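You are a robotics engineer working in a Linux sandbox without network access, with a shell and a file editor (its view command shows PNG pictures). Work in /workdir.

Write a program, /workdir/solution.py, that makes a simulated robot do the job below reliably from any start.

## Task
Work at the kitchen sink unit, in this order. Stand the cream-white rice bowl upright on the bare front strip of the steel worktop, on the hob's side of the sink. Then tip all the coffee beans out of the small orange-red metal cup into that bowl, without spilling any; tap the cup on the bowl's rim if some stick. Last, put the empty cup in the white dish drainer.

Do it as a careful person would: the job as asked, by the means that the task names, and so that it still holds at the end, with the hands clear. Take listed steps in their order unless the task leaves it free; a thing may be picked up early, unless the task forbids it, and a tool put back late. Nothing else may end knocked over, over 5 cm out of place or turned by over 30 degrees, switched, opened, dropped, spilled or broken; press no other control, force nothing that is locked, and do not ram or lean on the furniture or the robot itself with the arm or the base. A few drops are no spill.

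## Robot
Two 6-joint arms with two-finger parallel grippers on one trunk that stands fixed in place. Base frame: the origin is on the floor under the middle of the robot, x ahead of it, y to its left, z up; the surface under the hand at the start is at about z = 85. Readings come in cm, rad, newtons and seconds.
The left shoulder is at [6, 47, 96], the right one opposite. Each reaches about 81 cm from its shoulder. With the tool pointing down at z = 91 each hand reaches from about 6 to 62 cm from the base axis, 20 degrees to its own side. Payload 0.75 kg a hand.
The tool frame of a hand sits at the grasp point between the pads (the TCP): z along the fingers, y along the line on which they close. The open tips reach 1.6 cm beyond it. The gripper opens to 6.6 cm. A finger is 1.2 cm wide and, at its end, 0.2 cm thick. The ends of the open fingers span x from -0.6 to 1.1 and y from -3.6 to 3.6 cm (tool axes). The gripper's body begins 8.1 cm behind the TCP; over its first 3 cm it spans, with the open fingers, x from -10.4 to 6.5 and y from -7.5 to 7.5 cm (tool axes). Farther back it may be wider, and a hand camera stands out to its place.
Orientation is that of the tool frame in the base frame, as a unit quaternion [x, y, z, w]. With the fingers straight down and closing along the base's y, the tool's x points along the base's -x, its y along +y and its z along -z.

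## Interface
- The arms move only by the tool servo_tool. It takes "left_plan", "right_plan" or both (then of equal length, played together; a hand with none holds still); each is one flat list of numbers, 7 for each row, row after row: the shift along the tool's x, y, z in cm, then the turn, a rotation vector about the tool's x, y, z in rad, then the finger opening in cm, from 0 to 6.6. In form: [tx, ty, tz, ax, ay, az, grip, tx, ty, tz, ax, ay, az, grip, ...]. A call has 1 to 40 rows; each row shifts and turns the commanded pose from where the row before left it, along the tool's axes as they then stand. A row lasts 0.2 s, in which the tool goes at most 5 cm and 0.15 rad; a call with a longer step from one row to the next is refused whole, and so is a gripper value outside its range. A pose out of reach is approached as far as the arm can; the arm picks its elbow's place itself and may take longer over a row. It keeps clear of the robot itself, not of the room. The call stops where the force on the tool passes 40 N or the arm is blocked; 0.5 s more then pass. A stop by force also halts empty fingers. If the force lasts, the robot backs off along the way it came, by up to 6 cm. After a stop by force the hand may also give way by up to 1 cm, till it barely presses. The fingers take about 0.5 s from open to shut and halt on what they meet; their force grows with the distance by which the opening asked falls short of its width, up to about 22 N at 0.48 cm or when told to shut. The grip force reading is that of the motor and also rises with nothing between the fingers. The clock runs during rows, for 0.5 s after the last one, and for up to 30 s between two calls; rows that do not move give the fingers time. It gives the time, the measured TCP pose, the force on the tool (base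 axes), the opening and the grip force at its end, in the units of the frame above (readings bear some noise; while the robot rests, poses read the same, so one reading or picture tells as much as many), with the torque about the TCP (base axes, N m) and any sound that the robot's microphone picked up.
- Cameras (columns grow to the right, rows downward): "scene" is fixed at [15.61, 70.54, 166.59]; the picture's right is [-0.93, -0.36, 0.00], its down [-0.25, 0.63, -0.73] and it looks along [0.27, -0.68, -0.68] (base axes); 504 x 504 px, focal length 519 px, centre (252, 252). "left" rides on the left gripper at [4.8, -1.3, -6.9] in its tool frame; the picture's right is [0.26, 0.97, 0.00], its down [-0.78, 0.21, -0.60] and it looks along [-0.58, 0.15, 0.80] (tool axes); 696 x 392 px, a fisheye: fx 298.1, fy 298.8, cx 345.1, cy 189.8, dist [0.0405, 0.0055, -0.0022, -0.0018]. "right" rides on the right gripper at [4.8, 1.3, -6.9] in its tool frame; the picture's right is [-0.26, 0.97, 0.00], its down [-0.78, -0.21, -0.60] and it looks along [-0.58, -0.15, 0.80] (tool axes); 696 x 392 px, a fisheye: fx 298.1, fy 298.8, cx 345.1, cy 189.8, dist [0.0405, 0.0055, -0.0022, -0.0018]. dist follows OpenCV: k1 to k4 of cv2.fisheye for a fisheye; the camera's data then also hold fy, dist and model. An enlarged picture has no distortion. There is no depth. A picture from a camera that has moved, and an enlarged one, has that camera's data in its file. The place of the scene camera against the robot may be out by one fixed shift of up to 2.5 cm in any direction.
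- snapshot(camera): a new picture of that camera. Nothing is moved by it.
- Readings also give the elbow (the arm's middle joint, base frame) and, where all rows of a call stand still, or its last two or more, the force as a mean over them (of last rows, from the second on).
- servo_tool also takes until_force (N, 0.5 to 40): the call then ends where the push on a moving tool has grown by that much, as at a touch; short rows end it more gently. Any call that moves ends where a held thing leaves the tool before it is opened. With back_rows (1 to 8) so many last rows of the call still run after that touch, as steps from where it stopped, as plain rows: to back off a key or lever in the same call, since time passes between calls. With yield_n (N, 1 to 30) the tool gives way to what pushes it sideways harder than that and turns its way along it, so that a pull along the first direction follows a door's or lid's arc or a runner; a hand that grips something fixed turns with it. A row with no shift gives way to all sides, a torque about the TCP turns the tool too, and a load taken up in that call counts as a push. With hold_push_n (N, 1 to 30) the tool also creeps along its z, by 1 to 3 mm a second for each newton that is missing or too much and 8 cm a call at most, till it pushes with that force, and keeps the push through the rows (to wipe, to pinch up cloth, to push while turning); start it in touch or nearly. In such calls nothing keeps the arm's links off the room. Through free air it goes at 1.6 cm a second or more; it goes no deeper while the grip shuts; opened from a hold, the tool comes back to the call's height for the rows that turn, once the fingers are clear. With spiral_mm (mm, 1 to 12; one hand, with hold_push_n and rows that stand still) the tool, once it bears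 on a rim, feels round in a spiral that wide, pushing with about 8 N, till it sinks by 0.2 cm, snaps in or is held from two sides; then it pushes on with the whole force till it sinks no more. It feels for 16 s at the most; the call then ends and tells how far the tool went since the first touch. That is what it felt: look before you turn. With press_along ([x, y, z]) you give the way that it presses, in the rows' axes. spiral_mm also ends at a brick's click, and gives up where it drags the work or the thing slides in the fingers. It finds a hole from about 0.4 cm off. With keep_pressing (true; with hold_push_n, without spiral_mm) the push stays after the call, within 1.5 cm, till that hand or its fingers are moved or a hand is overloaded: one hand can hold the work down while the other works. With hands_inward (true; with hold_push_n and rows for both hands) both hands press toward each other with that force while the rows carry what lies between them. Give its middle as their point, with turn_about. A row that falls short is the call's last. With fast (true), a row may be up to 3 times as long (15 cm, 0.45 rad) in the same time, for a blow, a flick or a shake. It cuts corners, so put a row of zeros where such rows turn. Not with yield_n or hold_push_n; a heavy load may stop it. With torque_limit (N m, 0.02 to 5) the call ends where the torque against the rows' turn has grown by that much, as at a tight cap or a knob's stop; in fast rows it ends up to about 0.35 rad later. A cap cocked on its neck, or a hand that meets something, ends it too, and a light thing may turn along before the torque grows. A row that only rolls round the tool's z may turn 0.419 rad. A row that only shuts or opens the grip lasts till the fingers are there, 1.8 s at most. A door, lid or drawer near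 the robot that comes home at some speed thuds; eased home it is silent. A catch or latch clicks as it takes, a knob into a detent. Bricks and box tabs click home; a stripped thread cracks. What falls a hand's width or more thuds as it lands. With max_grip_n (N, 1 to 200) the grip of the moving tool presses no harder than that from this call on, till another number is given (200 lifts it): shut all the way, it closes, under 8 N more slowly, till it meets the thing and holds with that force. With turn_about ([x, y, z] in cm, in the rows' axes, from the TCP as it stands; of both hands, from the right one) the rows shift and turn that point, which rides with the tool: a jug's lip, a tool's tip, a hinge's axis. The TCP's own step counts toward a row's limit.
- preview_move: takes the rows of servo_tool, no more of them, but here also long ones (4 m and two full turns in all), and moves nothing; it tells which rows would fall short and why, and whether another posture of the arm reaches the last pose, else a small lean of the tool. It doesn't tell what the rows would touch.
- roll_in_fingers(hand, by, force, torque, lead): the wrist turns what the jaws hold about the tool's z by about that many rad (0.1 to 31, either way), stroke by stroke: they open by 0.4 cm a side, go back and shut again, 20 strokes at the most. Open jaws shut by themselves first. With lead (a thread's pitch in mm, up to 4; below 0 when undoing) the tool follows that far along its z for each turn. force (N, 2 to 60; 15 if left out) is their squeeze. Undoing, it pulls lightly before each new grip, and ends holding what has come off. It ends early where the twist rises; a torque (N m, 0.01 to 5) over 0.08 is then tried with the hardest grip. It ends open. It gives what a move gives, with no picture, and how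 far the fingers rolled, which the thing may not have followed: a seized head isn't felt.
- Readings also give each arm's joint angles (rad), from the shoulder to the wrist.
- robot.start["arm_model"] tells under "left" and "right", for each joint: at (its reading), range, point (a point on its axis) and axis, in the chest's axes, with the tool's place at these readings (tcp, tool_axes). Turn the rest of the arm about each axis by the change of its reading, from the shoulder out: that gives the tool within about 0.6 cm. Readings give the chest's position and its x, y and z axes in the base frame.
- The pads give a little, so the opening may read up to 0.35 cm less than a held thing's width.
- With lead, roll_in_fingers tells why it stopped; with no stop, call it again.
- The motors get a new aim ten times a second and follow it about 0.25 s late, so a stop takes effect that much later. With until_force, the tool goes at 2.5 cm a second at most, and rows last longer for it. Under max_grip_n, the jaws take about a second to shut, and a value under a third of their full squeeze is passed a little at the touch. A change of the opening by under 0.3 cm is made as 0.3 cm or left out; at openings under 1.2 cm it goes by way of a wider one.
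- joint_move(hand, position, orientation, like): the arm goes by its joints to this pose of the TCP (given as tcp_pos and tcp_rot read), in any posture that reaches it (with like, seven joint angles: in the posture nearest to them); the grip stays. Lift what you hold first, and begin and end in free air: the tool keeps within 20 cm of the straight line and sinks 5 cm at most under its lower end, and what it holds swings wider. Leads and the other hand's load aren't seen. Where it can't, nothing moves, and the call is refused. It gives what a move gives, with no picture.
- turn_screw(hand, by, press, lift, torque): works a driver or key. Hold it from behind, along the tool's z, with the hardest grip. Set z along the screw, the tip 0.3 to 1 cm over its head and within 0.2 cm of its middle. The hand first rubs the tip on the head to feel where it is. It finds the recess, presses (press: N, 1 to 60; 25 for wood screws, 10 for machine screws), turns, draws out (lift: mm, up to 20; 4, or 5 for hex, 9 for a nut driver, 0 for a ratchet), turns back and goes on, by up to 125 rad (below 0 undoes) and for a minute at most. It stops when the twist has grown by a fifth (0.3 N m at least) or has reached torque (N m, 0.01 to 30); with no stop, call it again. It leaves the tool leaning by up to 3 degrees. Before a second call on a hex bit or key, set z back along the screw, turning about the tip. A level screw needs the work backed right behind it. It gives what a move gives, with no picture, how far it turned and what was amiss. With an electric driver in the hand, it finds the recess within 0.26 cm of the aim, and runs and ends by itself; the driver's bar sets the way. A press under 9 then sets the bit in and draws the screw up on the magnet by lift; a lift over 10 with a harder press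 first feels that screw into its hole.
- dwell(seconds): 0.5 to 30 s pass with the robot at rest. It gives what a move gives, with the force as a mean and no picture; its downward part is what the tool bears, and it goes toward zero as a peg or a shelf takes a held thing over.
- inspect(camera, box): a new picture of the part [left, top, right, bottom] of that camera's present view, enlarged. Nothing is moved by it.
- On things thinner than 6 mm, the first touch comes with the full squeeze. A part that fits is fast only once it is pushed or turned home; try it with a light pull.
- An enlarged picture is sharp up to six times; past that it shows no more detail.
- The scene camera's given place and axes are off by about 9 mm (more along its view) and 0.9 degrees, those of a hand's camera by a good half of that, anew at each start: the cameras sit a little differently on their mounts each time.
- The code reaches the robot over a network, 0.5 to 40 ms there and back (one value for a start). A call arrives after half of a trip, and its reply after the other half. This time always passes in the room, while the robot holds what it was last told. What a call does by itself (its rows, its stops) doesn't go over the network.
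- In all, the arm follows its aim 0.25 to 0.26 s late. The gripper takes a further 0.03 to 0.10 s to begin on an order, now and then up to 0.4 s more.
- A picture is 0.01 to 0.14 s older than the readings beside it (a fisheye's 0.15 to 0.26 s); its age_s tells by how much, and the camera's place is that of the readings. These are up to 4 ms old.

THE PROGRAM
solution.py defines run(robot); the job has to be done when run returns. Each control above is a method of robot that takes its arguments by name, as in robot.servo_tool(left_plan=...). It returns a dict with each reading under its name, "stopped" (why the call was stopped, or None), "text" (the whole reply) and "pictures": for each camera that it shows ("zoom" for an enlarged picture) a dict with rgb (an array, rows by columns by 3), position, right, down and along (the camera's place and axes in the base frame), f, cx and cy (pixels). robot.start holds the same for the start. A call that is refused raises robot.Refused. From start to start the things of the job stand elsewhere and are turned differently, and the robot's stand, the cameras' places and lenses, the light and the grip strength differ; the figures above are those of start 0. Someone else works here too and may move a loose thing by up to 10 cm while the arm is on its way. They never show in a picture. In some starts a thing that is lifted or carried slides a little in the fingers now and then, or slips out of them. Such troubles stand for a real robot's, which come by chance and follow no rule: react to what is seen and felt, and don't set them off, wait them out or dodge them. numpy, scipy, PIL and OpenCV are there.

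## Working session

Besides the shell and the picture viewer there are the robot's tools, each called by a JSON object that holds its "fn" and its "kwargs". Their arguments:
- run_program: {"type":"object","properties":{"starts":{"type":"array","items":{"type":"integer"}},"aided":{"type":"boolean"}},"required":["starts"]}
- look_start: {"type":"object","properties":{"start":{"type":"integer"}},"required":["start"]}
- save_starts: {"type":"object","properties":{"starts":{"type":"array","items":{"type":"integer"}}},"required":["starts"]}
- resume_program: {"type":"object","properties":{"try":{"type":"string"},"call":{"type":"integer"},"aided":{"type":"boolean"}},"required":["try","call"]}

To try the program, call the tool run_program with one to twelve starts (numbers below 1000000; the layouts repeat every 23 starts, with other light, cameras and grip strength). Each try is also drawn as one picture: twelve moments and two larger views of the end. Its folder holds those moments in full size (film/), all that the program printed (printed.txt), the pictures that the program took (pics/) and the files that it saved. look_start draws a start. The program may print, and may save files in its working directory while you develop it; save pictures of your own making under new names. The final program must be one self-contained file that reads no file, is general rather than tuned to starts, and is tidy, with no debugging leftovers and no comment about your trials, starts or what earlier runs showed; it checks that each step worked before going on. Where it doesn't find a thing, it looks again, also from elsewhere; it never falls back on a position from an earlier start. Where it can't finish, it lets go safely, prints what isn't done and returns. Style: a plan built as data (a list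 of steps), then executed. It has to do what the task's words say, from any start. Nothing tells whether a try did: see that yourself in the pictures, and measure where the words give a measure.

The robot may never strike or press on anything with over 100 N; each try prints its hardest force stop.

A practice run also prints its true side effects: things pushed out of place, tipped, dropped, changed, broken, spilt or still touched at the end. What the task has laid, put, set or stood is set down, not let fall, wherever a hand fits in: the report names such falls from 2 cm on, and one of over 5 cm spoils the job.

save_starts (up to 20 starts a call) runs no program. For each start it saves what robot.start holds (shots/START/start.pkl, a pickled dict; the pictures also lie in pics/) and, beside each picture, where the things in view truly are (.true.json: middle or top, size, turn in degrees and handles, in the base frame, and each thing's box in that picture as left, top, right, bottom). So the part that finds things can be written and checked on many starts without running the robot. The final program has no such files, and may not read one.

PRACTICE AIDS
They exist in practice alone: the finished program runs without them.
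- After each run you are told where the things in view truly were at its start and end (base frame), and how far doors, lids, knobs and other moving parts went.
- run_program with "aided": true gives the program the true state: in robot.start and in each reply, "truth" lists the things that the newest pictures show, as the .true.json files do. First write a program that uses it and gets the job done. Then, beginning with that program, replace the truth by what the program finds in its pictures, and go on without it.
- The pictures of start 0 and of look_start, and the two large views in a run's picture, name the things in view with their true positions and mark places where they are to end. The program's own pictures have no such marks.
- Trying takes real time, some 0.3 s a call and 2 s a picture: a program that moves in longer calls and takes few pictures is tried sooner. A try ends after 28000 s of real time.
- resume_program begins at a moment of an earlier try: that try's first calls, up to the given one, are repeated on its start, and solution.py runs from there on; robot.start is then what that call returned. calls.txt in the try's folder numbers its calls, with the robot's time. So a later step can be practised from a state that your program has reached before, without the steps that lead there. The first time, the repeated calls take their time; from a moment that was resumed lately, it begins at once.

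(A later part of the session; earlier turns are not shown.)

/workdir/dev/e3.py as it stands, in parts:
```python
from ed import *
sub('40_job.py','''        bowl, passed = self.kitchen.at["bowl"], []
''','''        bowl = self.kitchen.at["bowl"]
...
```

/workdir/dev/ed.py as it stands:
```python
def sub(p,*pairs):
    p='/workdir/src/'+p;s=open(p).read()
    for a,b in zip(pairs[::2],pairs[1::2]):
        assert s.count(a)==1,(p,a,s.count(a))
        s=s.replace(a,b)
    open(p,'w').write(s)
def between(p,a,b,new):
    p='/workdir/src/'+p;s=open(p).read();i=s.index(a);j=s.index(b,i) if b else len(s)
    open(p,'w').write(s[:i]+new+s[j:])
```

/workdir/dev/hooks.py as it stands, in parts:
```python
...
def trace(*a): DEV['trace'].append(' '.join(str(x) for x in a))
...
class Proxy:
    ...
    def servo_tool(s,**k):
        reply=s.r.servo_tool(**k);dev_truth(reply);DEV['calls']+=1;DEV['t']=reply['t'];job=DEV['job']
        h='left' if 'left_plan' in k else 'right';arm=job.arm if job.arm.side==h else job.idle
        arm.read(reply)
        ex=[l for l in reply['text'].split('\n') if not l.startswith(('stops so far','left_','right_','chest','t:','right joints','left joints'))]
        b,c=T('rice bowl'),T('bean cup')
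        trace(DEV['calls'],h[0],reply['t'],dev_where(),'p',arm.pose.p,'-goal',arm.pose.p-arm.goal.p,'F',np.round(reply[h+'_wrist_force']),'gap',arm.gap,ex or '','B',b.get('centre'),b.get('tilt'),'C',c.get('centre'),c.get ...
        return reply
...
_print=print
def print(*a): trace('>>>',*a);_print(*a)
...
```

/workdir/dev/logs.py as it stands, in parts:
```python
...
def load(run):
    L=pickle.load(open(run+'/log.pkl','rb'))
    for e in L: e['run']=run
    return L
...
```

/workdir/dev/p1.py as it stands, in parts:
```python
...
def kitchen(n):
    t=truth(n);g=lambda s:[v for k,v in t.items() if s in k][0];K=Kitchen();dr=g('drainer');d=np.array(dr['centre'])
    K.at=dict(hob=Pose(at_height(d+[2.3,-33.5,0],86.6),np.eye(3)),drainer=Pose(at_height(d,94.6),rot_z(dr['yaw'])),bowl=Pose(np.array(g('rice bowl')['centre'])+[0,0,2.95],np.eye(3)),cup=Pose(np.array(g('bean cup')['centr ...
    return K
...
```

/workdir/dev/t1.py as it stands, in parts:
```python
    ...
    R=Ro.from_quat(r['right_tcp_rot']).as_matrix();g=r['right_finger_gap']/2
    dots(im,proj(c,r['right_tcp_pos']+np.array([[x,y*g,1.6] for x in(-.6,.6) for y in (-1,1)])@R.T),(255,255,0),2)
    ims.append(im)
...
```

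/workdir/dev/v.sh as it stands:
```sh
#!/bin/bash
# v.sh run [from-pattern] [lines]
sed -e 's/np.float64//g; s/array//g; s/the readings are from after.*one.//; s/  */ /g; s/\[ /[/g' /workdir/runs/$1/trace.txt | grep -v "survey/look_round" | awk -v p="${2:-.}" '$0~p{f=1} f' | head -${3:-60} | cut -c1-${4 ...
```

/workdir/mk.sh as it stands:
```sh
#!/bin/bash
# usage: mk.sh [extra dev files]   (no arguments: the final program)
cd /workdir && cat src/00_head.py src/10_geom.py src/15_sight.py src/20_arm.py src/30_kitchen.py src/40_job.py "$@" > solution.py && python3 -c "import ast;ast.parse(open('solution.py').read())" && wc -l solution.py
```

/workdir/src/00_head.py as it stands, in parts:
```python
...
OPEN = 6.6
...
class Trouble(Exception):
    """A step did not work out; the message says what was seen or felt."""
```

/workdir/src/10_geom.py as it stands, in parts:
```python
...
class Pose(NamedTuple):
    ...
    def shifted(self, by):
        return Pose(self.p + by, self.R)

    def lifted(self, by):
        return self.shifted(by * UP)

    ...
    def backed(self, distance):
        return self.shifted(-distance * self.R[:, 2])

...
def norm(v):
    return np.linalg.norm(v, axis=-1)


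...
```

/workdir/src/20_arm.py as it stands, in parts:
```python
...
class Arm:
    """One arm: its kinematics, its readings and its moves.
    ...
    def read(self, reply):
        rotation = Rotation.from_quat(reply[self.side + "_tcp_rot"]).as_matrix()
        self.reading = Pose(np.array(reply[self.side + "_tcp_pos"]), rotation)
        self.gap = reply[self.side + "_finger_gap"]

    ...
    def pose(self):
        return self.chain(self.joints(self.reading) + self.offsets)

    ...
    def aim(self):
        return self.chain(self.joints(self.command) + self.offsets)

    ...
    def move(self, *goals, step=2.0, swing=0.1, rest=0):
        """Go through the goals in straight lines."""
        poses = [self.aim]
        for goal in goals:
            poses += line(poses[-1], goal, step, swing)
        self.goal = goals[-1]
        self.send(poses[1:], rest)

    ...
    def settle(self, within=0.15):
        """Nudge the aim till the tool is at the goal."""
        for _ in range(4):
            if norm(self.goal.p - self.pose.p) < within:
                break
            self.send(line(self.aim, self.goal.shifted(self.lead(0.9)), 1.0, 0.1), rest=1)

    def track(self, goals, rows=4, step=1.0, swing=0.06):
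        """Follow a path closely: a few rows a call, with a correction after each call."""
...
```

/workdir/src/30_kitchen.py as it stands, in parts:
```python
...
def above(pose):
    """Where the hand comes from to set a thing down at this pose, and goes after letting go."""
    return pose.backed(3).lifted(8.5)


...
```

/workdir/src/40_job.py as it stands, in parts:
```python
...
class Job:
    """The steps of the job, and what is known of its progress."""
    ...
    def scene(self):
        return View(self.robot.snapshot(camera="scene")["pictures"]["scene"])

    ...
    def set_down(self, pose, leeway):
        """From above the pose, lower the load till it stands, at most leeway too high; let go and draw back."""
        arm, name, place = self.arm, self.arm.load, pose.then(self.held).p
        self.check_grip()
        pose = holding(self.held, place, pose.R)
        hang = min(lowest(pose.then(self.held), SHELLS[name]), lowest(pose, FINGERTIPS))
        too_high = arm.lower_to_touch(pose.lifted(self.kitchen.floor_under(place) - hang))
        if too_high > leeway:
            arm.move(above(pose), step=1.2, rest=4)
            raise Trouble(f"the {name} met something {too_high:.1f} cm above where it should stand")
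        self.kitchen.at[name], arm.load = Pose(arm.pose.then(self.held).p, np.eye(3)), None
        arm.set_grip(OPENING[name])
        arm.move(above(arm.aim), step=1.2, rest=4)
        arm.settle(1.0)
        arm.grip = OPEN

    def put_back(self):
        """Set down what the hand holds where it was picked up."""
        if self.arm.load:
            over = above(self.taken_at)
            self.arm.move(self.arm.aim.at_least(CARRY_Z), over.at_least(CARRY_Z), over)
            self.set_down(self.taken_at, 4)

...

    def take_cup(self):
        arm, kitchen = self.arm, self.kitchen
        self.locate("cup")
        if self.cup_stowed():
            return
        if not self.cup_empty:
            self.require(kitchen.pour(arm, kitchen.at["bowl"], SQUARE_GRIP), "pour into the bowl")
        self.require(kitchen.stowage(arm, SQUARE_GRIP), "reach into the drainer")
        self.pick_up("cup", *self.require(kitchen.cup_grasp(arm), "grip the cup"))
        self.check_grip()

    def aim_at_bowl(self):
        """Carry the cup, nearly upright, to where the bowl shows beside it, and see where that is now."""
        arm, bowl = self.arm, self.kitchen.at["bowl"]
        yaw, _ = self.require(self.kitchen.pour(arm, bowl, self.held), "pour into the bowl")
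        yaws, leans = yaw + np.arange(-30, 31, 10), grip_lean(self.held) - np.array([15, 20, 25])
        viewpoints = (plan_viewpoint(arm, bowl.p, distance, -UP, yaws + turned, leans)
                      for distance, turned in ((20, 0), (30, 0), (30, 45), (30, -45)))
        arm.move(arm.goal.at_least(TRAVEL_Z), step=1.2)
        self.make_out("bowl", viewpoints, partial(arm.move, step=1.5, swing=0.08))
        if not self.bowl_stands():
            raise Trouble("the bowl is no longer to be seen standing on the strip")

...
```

View /tmp/s.png

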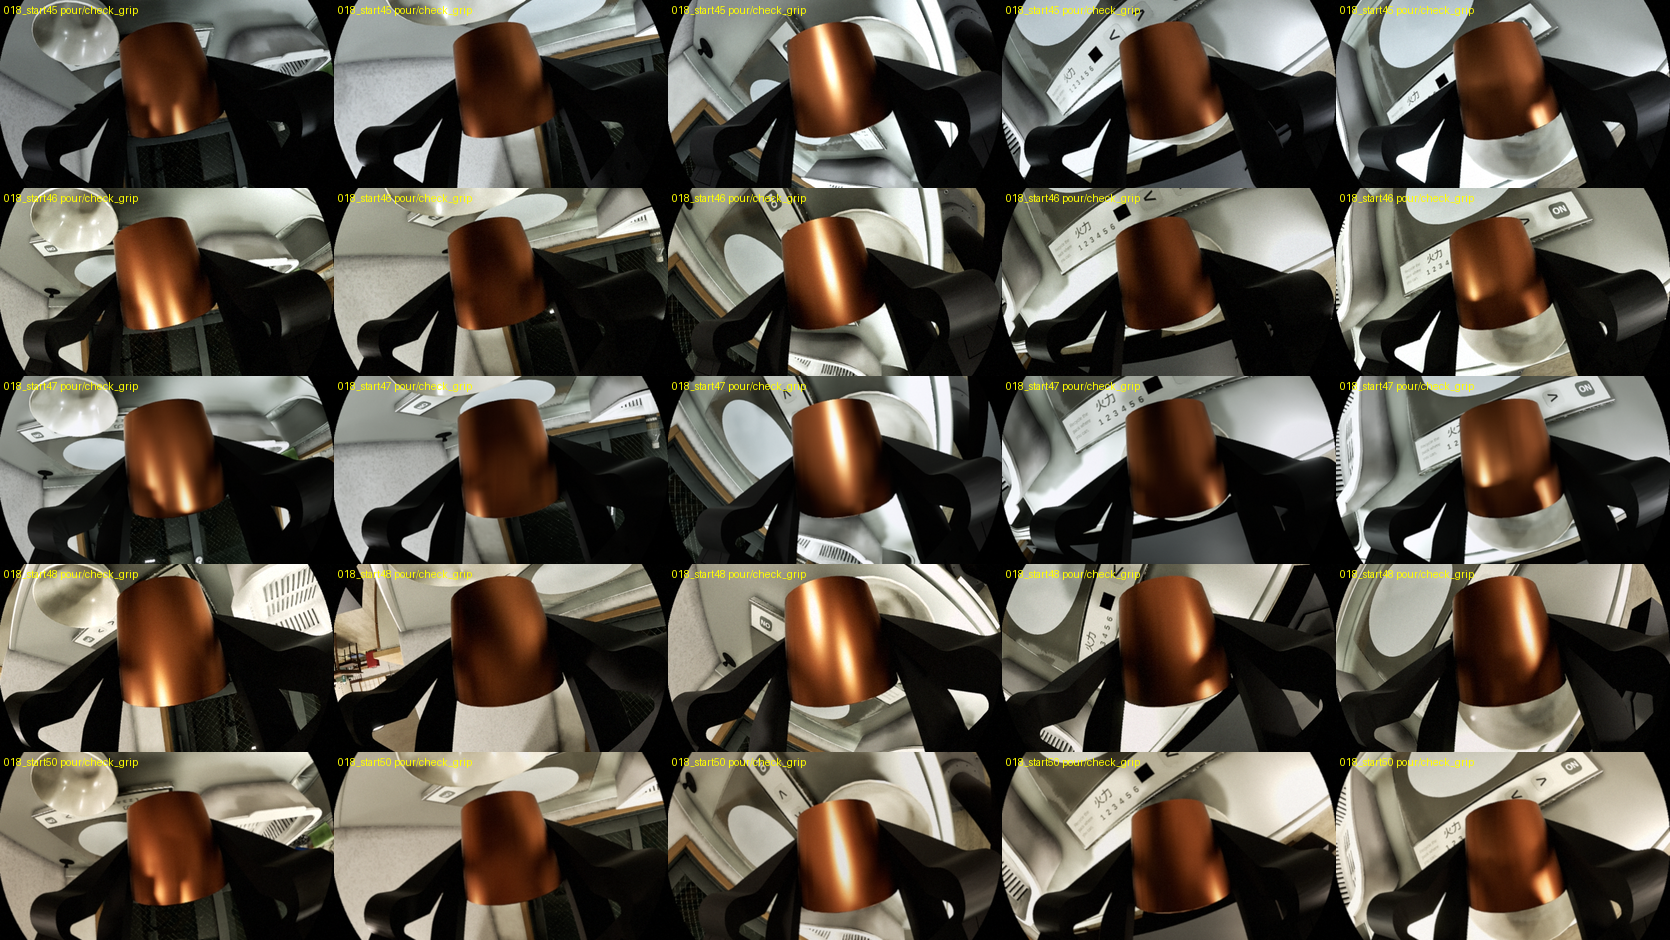

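```bash
cd /workdir; cat runs/015_start20/printed.txt; grep -n " B \[" runs/015_start20/trace.txt | sed -e 's/  */ /g; s/\[ /[/g' | awk '{s=$0; sub(/.* B /,"",s); sub(/ C .*/,"",s); if (s!=p) print; p=s}' | cut -c1-210 | tail -22
```

```text
The job is done.
85:63 r 98.4 stand_bowl/set_down/lower_to_touch p [26.76 -34.05 93.97] -goal [-0.05 0.06 0.39] F [-2. 2. 6.] gap 0.49 B [32.3, -38.1, 90.6] 2 C [27.4, -17.2, 87.7] 5
86:64 r 99.5 stand_bowl/set_down/lower_to_touch p [26.95 -34.14 93.03] -goal [0.04 0.03 0.42] F [-1. 1. 6.] gap 0.49 B [32.4, -38.2, 89.7] 2 C [27.4, -17.2, 87.7] 5
87:65 r 100.6 stand_bowl/set_down/lower_to_touch p [27.01 -34.27 92.08] -goal [0. -0.04 0.43] F [-2. 2. 6.] gap 0.49 B [32.5, -38.3, 88.7] 2 C [27.4, -17.2, 87.7] 5
88:66 r 101.5 stand_bowl/set_down/lower_to_touch p [27.08 -34.25 91.77] -goal [0.07 -0.02 0.4 ] F [-1. 2. 7.] gap 0.49 B [32.6, -38.3, 88.4] 2 C [27.4, -17.2, 87.7] 5
89:67 r 102.5 stand_bowl/set_down/lower_to_touch p [27.13 -34.24 91.47] -goal [0.12 -0.01 0.4 ] F [-0. 0. 5.] gap 0.49 B [32.6, -38.3, 88.1] 2 C [27.4, -17.2, 87.7] 5
90:68 r 103.4 stand_bowl/set_down/lower_to_touch p [27.14 -34.22 91.29] -goal [0.13 0. 0.5 ] F [-1. -1. 11.] gap 0.49 B [32.6, -38.4, 88.0] 2 C [27.4, -17.2, 87.7] 5
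91:69 r 104.3 stand_bowl/set_down/lower_to_touch p [27.07 -34.16 91.25] -goal [0.06 0.06 0.75] F [-2. 2. 17.] gap 0.49 B [32.6, -38.3, 88.1] 4 C [27.4, -17.2, 87.7] 5
92:70 r 105.2 stand_bowl/set_down/lower_to_touch p [27.2 -34.12 91.16] -goal [0.18 0.1 0.95] F [-5. -1. 20.] gap 0.49 B [32.8, -38.3, 88.1] 5 C [27.4, -17.2, 87.7] 5
94:72 r 107.6 stand_bowl/set_down/set_grip p [26.97 -34.2 91.07] -goal [0.01 0.2 0.31] F [-2. -2. 2.] gap 3.48 B [33.0, -38.4, 88.0] 0 C [27.4, -17.2, 87.7] 5
332:238 r 343.3 pour/track p [28.67 -41.02 93.29] -goal [-0.35 -0.19 -0.26] F [0. 4. -9.] gap 4.41 B [32.7, -38.4, 88.0] 1 C [30.2, -40.8, 94.7] 59
333:239 r 344.6 pour/track p [29.51 -41.74 93.42] -goal [-0.21 -0.04 -0.09] F [-2. 1. -7.] gap 4.41 B [32.0, -38.4, 88.0] 0 C [30.9, -41.2, 94.7] 67
391:281 r 406.8 pour/track p [27.98 -41.33 93.06] -goal [-0.23 -0.21 -0.27] F [1. 2. -8.] gap 4.41 B [31.1, -38.3, 88.1] 3 C [29.6, -40.9, 94.3] 67
396:284 r 409.1 pour/track p [29.04 -42.13 93.36] -goal [-0.19 -0.11 0.02] F [-4. 0. -5.] gap 4.41 B [30.5, -38.3, 88.0] 0 C [30.4, -41.4, 94.4] 72
429:311 r 437.6 pour/tap/settle p [35.28 -43.66 95.14] -goal [0.16 -0.07 0.05] F [3. -1. 9.] gap 4.41 B [30.5, -38.3, 88.0] 1 C [34.7, -42.8, 94.5] 121
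430:312 r 438.5 pour/tap/settle p [35.25 -43.64 95.14] -goal [0.13 -0.05 0.06] F [6. -1. 10.] gap 4.41 B [30.5, -38.3, 88.0] 0 C [34.6, -42.8, 94.5] 121
431:313 r 439.5 pour/tap p [35.41 -43.35 95.01] -goal [0.29 0.24 -0.07] F [-3. -2. 40.] gap 4.41 B [30.4, -38.1, 88.1] 3 C [34.8, -42.5, 94.4] 122
432:314 r 440.4 pour/tap p [34.91 -43.53 94.89] -goal [-0.21 0.06 -0.19] F [0. 0. 8.] gap 4.41 B [30.0, -37.9, 88.0] 0 C [34.3, -42.7, 94.2] 121
433:315 r 441.3 pour/tap p [35.41 -43.18 94.5 ] -goal [0.29 0.4 -0.58] F [-5. -2. 40.] gap 4.41 B [29.9, -37.6, 88.0] 2 C [34.7, -42.4, 93.9] 121
434:316 r 442.2 pour/tap p [34.78 -43.57 94.59] -goal [-0.34 0.02 -0.49] F [-1. 2. 1.] gap 4.41 B [29.7, -37.7, 88.0] 0 C [34.2, -42.7, 93.9] 120
435:317 r 443.1 pour/tap p [34.92 -43.46 92.83] -goal [-0.2 0.12 -2.25] F [1. 2. 6.] gap 4.41 B [28.5, -36.9, 88.7] 24 C [34.3, -42.6, 92.2] 120
436:318 r 444.0 pour/tap p [34.74 -43.56 94.47] -goal [-0.38 0.03 -0.62] F [2. -1. 0.] gap 4.41 B [28.5, -38.2, 88.0] 2 C [34.2, -42.7, 93.8] 120
437:319 r 444.9 pour/tap/track p [34.91 -43.58 95.67] -goal [-0.21 0. -0.91] F [-1. 1. -11.] gap 4.41 B [28.5, -38.2, 88.0] 0 C [34.3, -42.7, 95.0] 120
```

```bash
cd /workdir; dev/v.sh 018_start50 "stow_cup/check_grip" 40 220
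```

```text
155 r 208.4 stow_cup/check_grip p [35.91 -10.91 101.42] -goal [0.13 -0.09 0.3 ] F [-1. -2. 4.] gap 4.78 B [37.4, -33.6, 88.0] 0 C [36.4, -9.8, 101.8] 46
156 PIC 30 stow_cup/check_grip
 fit [34.75 -8.88 103.83] tilt 44 shift [-0.64 0.25 0.56] support [0.83]
 HELD cup [-2.36 -0.12 -2.45] lean 44 tilt 44 mid [35.65 -10.39 102.04] true [36.4, -9.8, 101.8] 46
 PLAN stowage right 0.8s (([59. , -2.74, 87.8 ]), '20/44')
157 r 211.9 stow_cup/travel/move p [50.7 -8.66 103.12] -goal [-0.28 -0.02 0.12] F [-13. -12. -4.] gap 4.78 B [37.4, -33.6, 88.0] 0 C [51.5, -8.0, 103.6] 1
158 PIC 31 stow_cup/drainer_stayed/scene
 UNMOVED 0.67
159 r 213.6 stow_cup/move p [56.85 -3.56 98.41] -goal [-0.21 -0.11 -0.06] F [-19. -20. -6.] gap 4.78 B [37.4, -33.6, 88.0] 0 C [57.5, -2.8, 98.9] 2
160 r 214.5 stow_cup/set_down/check_grip p [56.9 -3.52 98.39] -goal [-0.16 -0.07 -0.08] F [-20. -19. -6.] gap 4.78 B [37.4, -33.6, 88.0] 0 C [57.6, -2.8, 98.9] 2
161 PIC 32 stow_cup/set_down/check_grip
 fit [57.01 -3.53 101.76] tilt 1 shift [0.05 0.12 -0.03] support [0.91]
 HELD cup [-2.41 -0.02 -2.36] lean 44 tilt 1 mid [57.01 -3.51 99.22] true [57.6, -2.8, 98.9] 2
162 r 215.7 stow_cup/set_down/lower_to_touch p [57.13 -3.38 97.47] -goal [-0.12 0.01 -0.1 ] F [-14. -14. -1.] gap 4.78 B [37.4, -33.6, 88.0] 0 C [57.8, -2.7, 97.9] 1
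163 r 216.9 stow_cup/set_down/lower_to_touch p [57.41 -3.31 96.7 ] -goal [-0.02 0.02 0.03] F [-14. -12. -1.] gap 4.78 B [37.4, -33.6, 88.0] 0 C [58.1, -2.6, 97.2] 1
164 r 218.0 stow_cup/set_down/lower_to_touch p [57.73 -3.17 96.15] -goal [0.11 0.11 0.39] F [0. 2. 5.] gap 4.78 B [37.4, -33.6, 88.0] 0 C [58.4, -2.5, 96.6] 2
165 r 219.1 stow_cup/set_down/lower_to_touch p [57.94 -3.16 95.31] -goal [0.13 0.06 0.45] F [4. 6. 6.] gap 4.78 B [37.4, -33.6, 88.0] 0 C [58.6, -2.4, 95.8] 2
166 r 220.2 stow_cup/set_down/lower_to_touch p [58.08 -3.09 94.53] -goal [0.08 0.07 0.56] F [4. 4. 7.] gap 4.78 B [37.4, -33.6, 88.0] 0 C [58.7, -2.4, 95.0] 2
167 r 221.3 stow_cup/set_down/lower_to_touch p [58.24 -3.02 93.55] -goal [0.04 0.08 0.49] F [3. 3. 6.] gap 4.78 B [37.4, -33.6, 88.0] 0 C [58.9, -2.3, 94.0] 2
168 r 222.5 stow_cup/set_down/lower_to_touch p [58.35 -2.99 92.63] -goal [-0.03 0.05 0.47] F [3. 5. 6.] gap 4.78 B [37.4, -33.6, 88.0] 0 C [59.0, -2.3, 93.1] 2
169 r 223.6 stow_cup/set_down/lower_to_touch p [58.46 -3.06 91.31] -goal [-0.11 -0.08 0.06] F [-12. -10. 2.] gap 4.78 B [37.4, -33.6, 88.0] 0 C [59.1, -2.3, 91.8] 1
170 r 224.7 stow_cup/set_down/lower_to_touch p [58.59 -2.99 90.18] -goal [-0.17 -0.06 -0.17] F [-18. -18. 1.] gap 4.78 B [37.4, -33.6, 88.0] 0 C [59.2, -2.3, 90.6] 1
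171 r 225.8 stow_cup/set_down/lower_to_touch p [58.85 -2.97 89.34] -goal [-0.09 -0.1 -0.11] F [-18. -17. 2.] gap 4.78 B [37.4, -33.6, 88.0] 0 C [59.5, -2.3, 89.8] 1
172 r 226.8 stow_cup/set_down/lower_to_touch p [58.97 -2.87 88.96] -goal [0.03 -0. -0.2 ] F [-19. -17. 2.] gap 4.78 B [37.4, -33.6, 88.0] 0 C [59.6, -2.2, 89.4] 1
173 r 227.7 stow_cup/set_down/lower_to_touch p [59.07 -2.83 88.96] -goal [0.13 0.04 0.08] F [-8. -8. 4.] gap 4.78 B [37.4, -33.6, 88.0] 0 C [59.7, -2.1, 89.4] 1
174 r 228.6 stow_cup/set_down/lower_to_touch p [59.13 -2.74 89.03] -goal [0.18 0.13 0.44] F [3. 4. 5.] gap 4.78 B [37.4, -33.6, 88.0] 0 C [59.7, -2.0, 89.5] 2
175 r 229.5 stow_cup/set_down/lower_to_touch p [59.06 -2.83 88.35] -goal [0.11 0.03 0.05] F [14. 15. 6.] gap 4.78 B [37.4, -33.6, 88.0] 0 C [59.6, -2.1, 88.8] 2
176 r 230.4 stow_cup/set_down/lower_to_touch p [59.09 -2.82 88.33] -goal [0.14 0.05 0.32] F [15. 16. 7.] gap 4.78 B [37.4, -33.6, 88.0] 0 C [59.7, -2.1, 88.8] 2
177 r 231.3 stow_cup/set_down/lower_to_touch p [59.1 -2.81 88.33] -goal [0.16 0.06 0.6 ] F [14. 14. 8.] gap 4.78 B [37.4, -33.6, 88.0] 0 C [59.7, -2.1, 88.8] 2
178 r 232.3 stow_cup/set_down/lower_to_touch p [59.11 -2.81 88.3 ] -goal [0.16 0.06 0.86] F [14. 15. 8.] gap 4.78 B [37.4, -33.6, 88.0] 0 C [59.7, -2.1, 88.8] 3
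179 r 233.2 stow_cup/set_down/lower_to_touch p [59.09 -2.81 88.31] -goal [0.15 0.06 0.87] F [9. 10. 3.] gap 4.78 B [37.4, -33.6, 88.0] 0 C [59.7, -2.1, 88.8] 3
 TOUCH 0.46
180 r 234.7 stow_cup/set_down/set_grip p [59.25 -3.03 88.34] -goal [0.46 0.03 0.43] F [11. 10. 3.] gap 6.58 B [37.4, -33.6, 88.0] 0 C [59.7, -1.9, 88.6] 1
181 r 238.0 stow_cup/set_down/move p [57. -3.78 95.88] -goal [0.14 -0.01 -2.69] F [-1. -2. -9.] gap 6.58 B [37.4, -33.6, 88.0] 0 C [59.3, -2.3, 88.6] 1
182 r 239.4 stow_cup/set_down/settle p [56.91 -3.77 98.03] -goal [0.06 0. -0.55] F [-2. -2. -10.] gap 6.58 B [37.4, -33.6, 88.0] 0 C [59.3, -2.3, 88.6] 1
183 r 241.1 stow_cup/locate/make_out/travel/move p [54.24 -6.79 100.01] -goal [0.24 0.38 -2.03] F [16. 14. 0.] gap 6.58 B [37.4, -33.6, 88.0] 0 C [59.3, -2.3, 88.6] 1
184 r 242.0 stow_cup/locate/make_out p [54.23 -6.8 100.06] -goal [0.23 0.37 -1.98] F [17. 15. 0.] gap 6.58 B [37.4, -33.6, 88.0] 0 C [59.3, -2.3, 88.6] 1
185 PIC 33 stow_cup/locate/make_out
 fit [58.59 -3.1 91.62] tilt 1 shift [-2.66 -2.1 1.52] support [1.]
 fit [58.58 -3.11 91.64] tilt 1 shift [-0.62 -0.28 -0.04] support [1.]
```

```bash
cd /workdir/dev; python3 - <<'EOF'
from ed import *
sub('40_job.py','arm.move(above(arm.aim), step=1.2, rest=4)','arm.move(arm.aim.lifted(2), above(arm.aim).lifted(1), step=1.2, rest=4)')
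EOF
cat > p_force.py <<'EOF'
# dev: forced troubles, chosen by the start's first reading
import os
def dev_drop(arm):
    trace('>>> FORCED DROP of',arm.load,arm.pose.p)
    arm.robot.servo_tool(**{arm.side+'_plan':[0,0,0,0,0,0,OPEN if arm.load=='cup' else 2.5]*4})
    arm.robot.servo_tool(**{arm.side+'_plan':[0,0,0,0,0,0,0]*4})
def dev_once(cls,name,cond,act,before=False):
    old=getattr(cls,name);state=[]
    def dev_new(*a,**k):
        if before and not state and cond(*a): state.append(1);act(*a)
        r=old(*a,**k)
        if not before and not state and cond(*a): state.append(1);act(*a)
        return r
    setattr(cls,name,dev_new)
def dev_shift(job,name,by): trace('>>> FAKE SHIFT',name);job.kitchen.at[name]=job.kitchen.at[name].shifted(np.array(by,float))
def dev_raise(*a): raise Trouble('forced')
def dev_scenario(s):
    trace('>>> SCENARIO',s);_print('scenario',s)
    if s==1: dev_once(Job,'pick_up',lambda j,n,*a:n=='bowl',lambda j,*a:(j.arm.move(j.arm.goal.lifted(2.5)),dev_drop(j.arm)))
    if s==2: dev_once(Job,'set_down',lambda j,*a:j.arm.load=='bowl',lambda j,*a:dev_drop(j.arm),True)
    if s==3: dev_once(Job,'pick_up',lambda j,n,*a:n=='cup',lambda j,*a:(j.arm.move(j.arm.goal.lifted(2)),dev_drop(j.arm)))
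    if s==4: dev_once(Job,'stow_cup',lambda j:True,lambda j:dev_drop(j.arm),True)
    if s==5: dev_once(Job,'set_down',lambda j,*a:j.arm.load=='cup',lambda j,*a:dev_drop(j.arm),True)
    if s==6:
        dev_once(Job,'survey',lambda j:True,lambda j:(dev_shift(j,'cup',(1,8,0)),dev_shift(j,'bowl',(5,-6,0))))
        dev_once(Job,'take_cup',lambda j:True,lambda j:dev_shift(j,'bowl',(0,9,0)),True)
        dev_once(Job,'stow_cup',lambda j:True,lambda j:setattr(j.scene_before,'grey',np.roll(j.scene_before.grey,25,1)),True)
    if s==7:
        dev_once(Job,'set_down',lambda j,*a:j.arm.load=='bowl',dev_raise,True)
        dev_once(Job,'aim_at_bowl',lambda j:True,lambda j:(j.put_back(),dev_raise()))
    if s==8:
        old=Job.pick_up;done=set()
        def dev_pick(j,name,grasp,held):
            if name not in done:
                done.add(name);by=np.array((0,4.,0) if name=='cup' else (2.5,1.5,0));dev_shift(j,name,by);grasp=grasp.shifted(by)
            return old(j,name,grasp,held)
        Job.pick_up=dev_pick
    if s in (9,10):
        old2=Arm.set_grip;done2=[]
        def dev_grip(arm,o):
            if o==0 and not done2: done2.append(1);arm.track([arm.goal.backed(1.2 if s==9 else 2.0)]);arm.settle()
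            old2(arm,o)
        Arm.set_grip=dev_grip
_run2=run
def run(robot):
    import hashlib
    key=hashlib.md5(robot.start['pictures']['scene']['rgb'].tobytes()).hexdigest()
    _print(os.getcwd(),list(robot.start)[-4:])
    dev_scenario(SCENARIOS.get(tuple(np.round(robot.start['right_tcp_pos'],1)),0))
    _run2(robot)
EOF
ls ../shots | sort -n | tr '\n' ' '; python3 - <<'EOF'
import pickle,numpy as np
for n in range(0,23):
    s=pickle.load(open(f'/workdir/shots/{n}/start.pkl','rb'));print(n,s['right_tcp_pos'],s['left_tcp_pos'],end='; ')
EOF
```

```text
0 1 2 3 4 5 6 7 8 9 10 11 12 13 14 15 16 17 18 19 20 21 22 0 [29.14, -20.24, 116.6] [30.04, 47.06, 116.24]; 1 [30.14, -18.63, 116.58] [27.42, 9.68, 116.49]; 2 [27.99, -21.78, 116.58] [30.02, 46.91, 116.33]; 3 [25.78, -13.32, 116.51] [27.0, 10.61, 116.53]; 4 [25.57, -13.75, 116.53] [30.05, 46.99, 116.17]; 5 [30.01, -18.87, 116.6] [30.04, 47.03, 116.63]; 6 [30.21, -18.5, 116.55] [30.01, 46.97, 116.24]; 7 [30.09, -18.77, 118.93] [30.08, 46.99, 118.61]; 8 [29.68, -19.39, 116.56] [30.04, 47.03, 116.07]; 9 [29.56, -19.61, 116.6] [30.04, 47.01, 116.32]; 10 [25.6, -13.63, 116.56] [27.66, 8.83, 116.45]; 11 [25.28, -14.19, 116.56] [30.03, 47.04, 116.27]; 12 [25.74, -13.46, 116.58] [27.05, 10.53, 116.54]; 13 [29.3, -40.98, 115.81] [26.98, 23.05, 116.7]; 14 [28.78, -20.7, 116.67] [30.01, 47.02, 116.39]; 15 [27.83, -22.02, 116.62] [30.06, 46.97, 116.34]; 16 [28.67, -20.83, 116.6] [30.02, 47.01, 116.18]; 17 [25.71, -13.42, 116.58] [26.56, 11.71, 116.58]; 18 [27.34, -22.53, 116.68] [30.06, 46.98, 115.85]; 19 [29.98, -18.99, 116.64] [30.0, 47.03, 116.46]; 20 [27.29, -22.7, 119.08] [30.05, 47.03, 115.83]; 21 [28.32, -21.3, 116.62] [30.05, 47.0, 116.18]; 22 [28.36, -21.22, 116.63] [30.06, 47.02, 116.34]; 
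```

```bash
cd /workdir; cat > dev/scen.py <<'EOF'
import pickle,sys
m={}
for a in sys.argv[1:]:
    n,s=map(int,a.split(':'));st=pickle.load(open(f'/workdir/shots/{n}/start.pkl','rb'));m[tuple(st['right_tcp_pos']+st['left_tcp_pos'])]=s
src=open('/workdir/dev/p_force.py').read()
src=src[:src.index('_run2=run')]+f'''SCENARIOS={m}
_run2=run
def run(robot):
    here=np.r_[robot.start['right_tcp_pos'],robot.start['left_tcp_pos']]
    dev_scenario(SCENARIOS[min(SCENARIOS,key=lambda k:norm(here-k))])
    _run2(robot)
'''
open('/workdir/dev/p_force_now.py','w').write(src)
EOF
python3 dev/scen.py 1:1 2:2 3:3 4:4 5:5 6:6 7:7 8:8 9:9 10:10; ./mk.sh dev/hooks.py dev/p_force_now.py
```

```text
1407 solution.py
```

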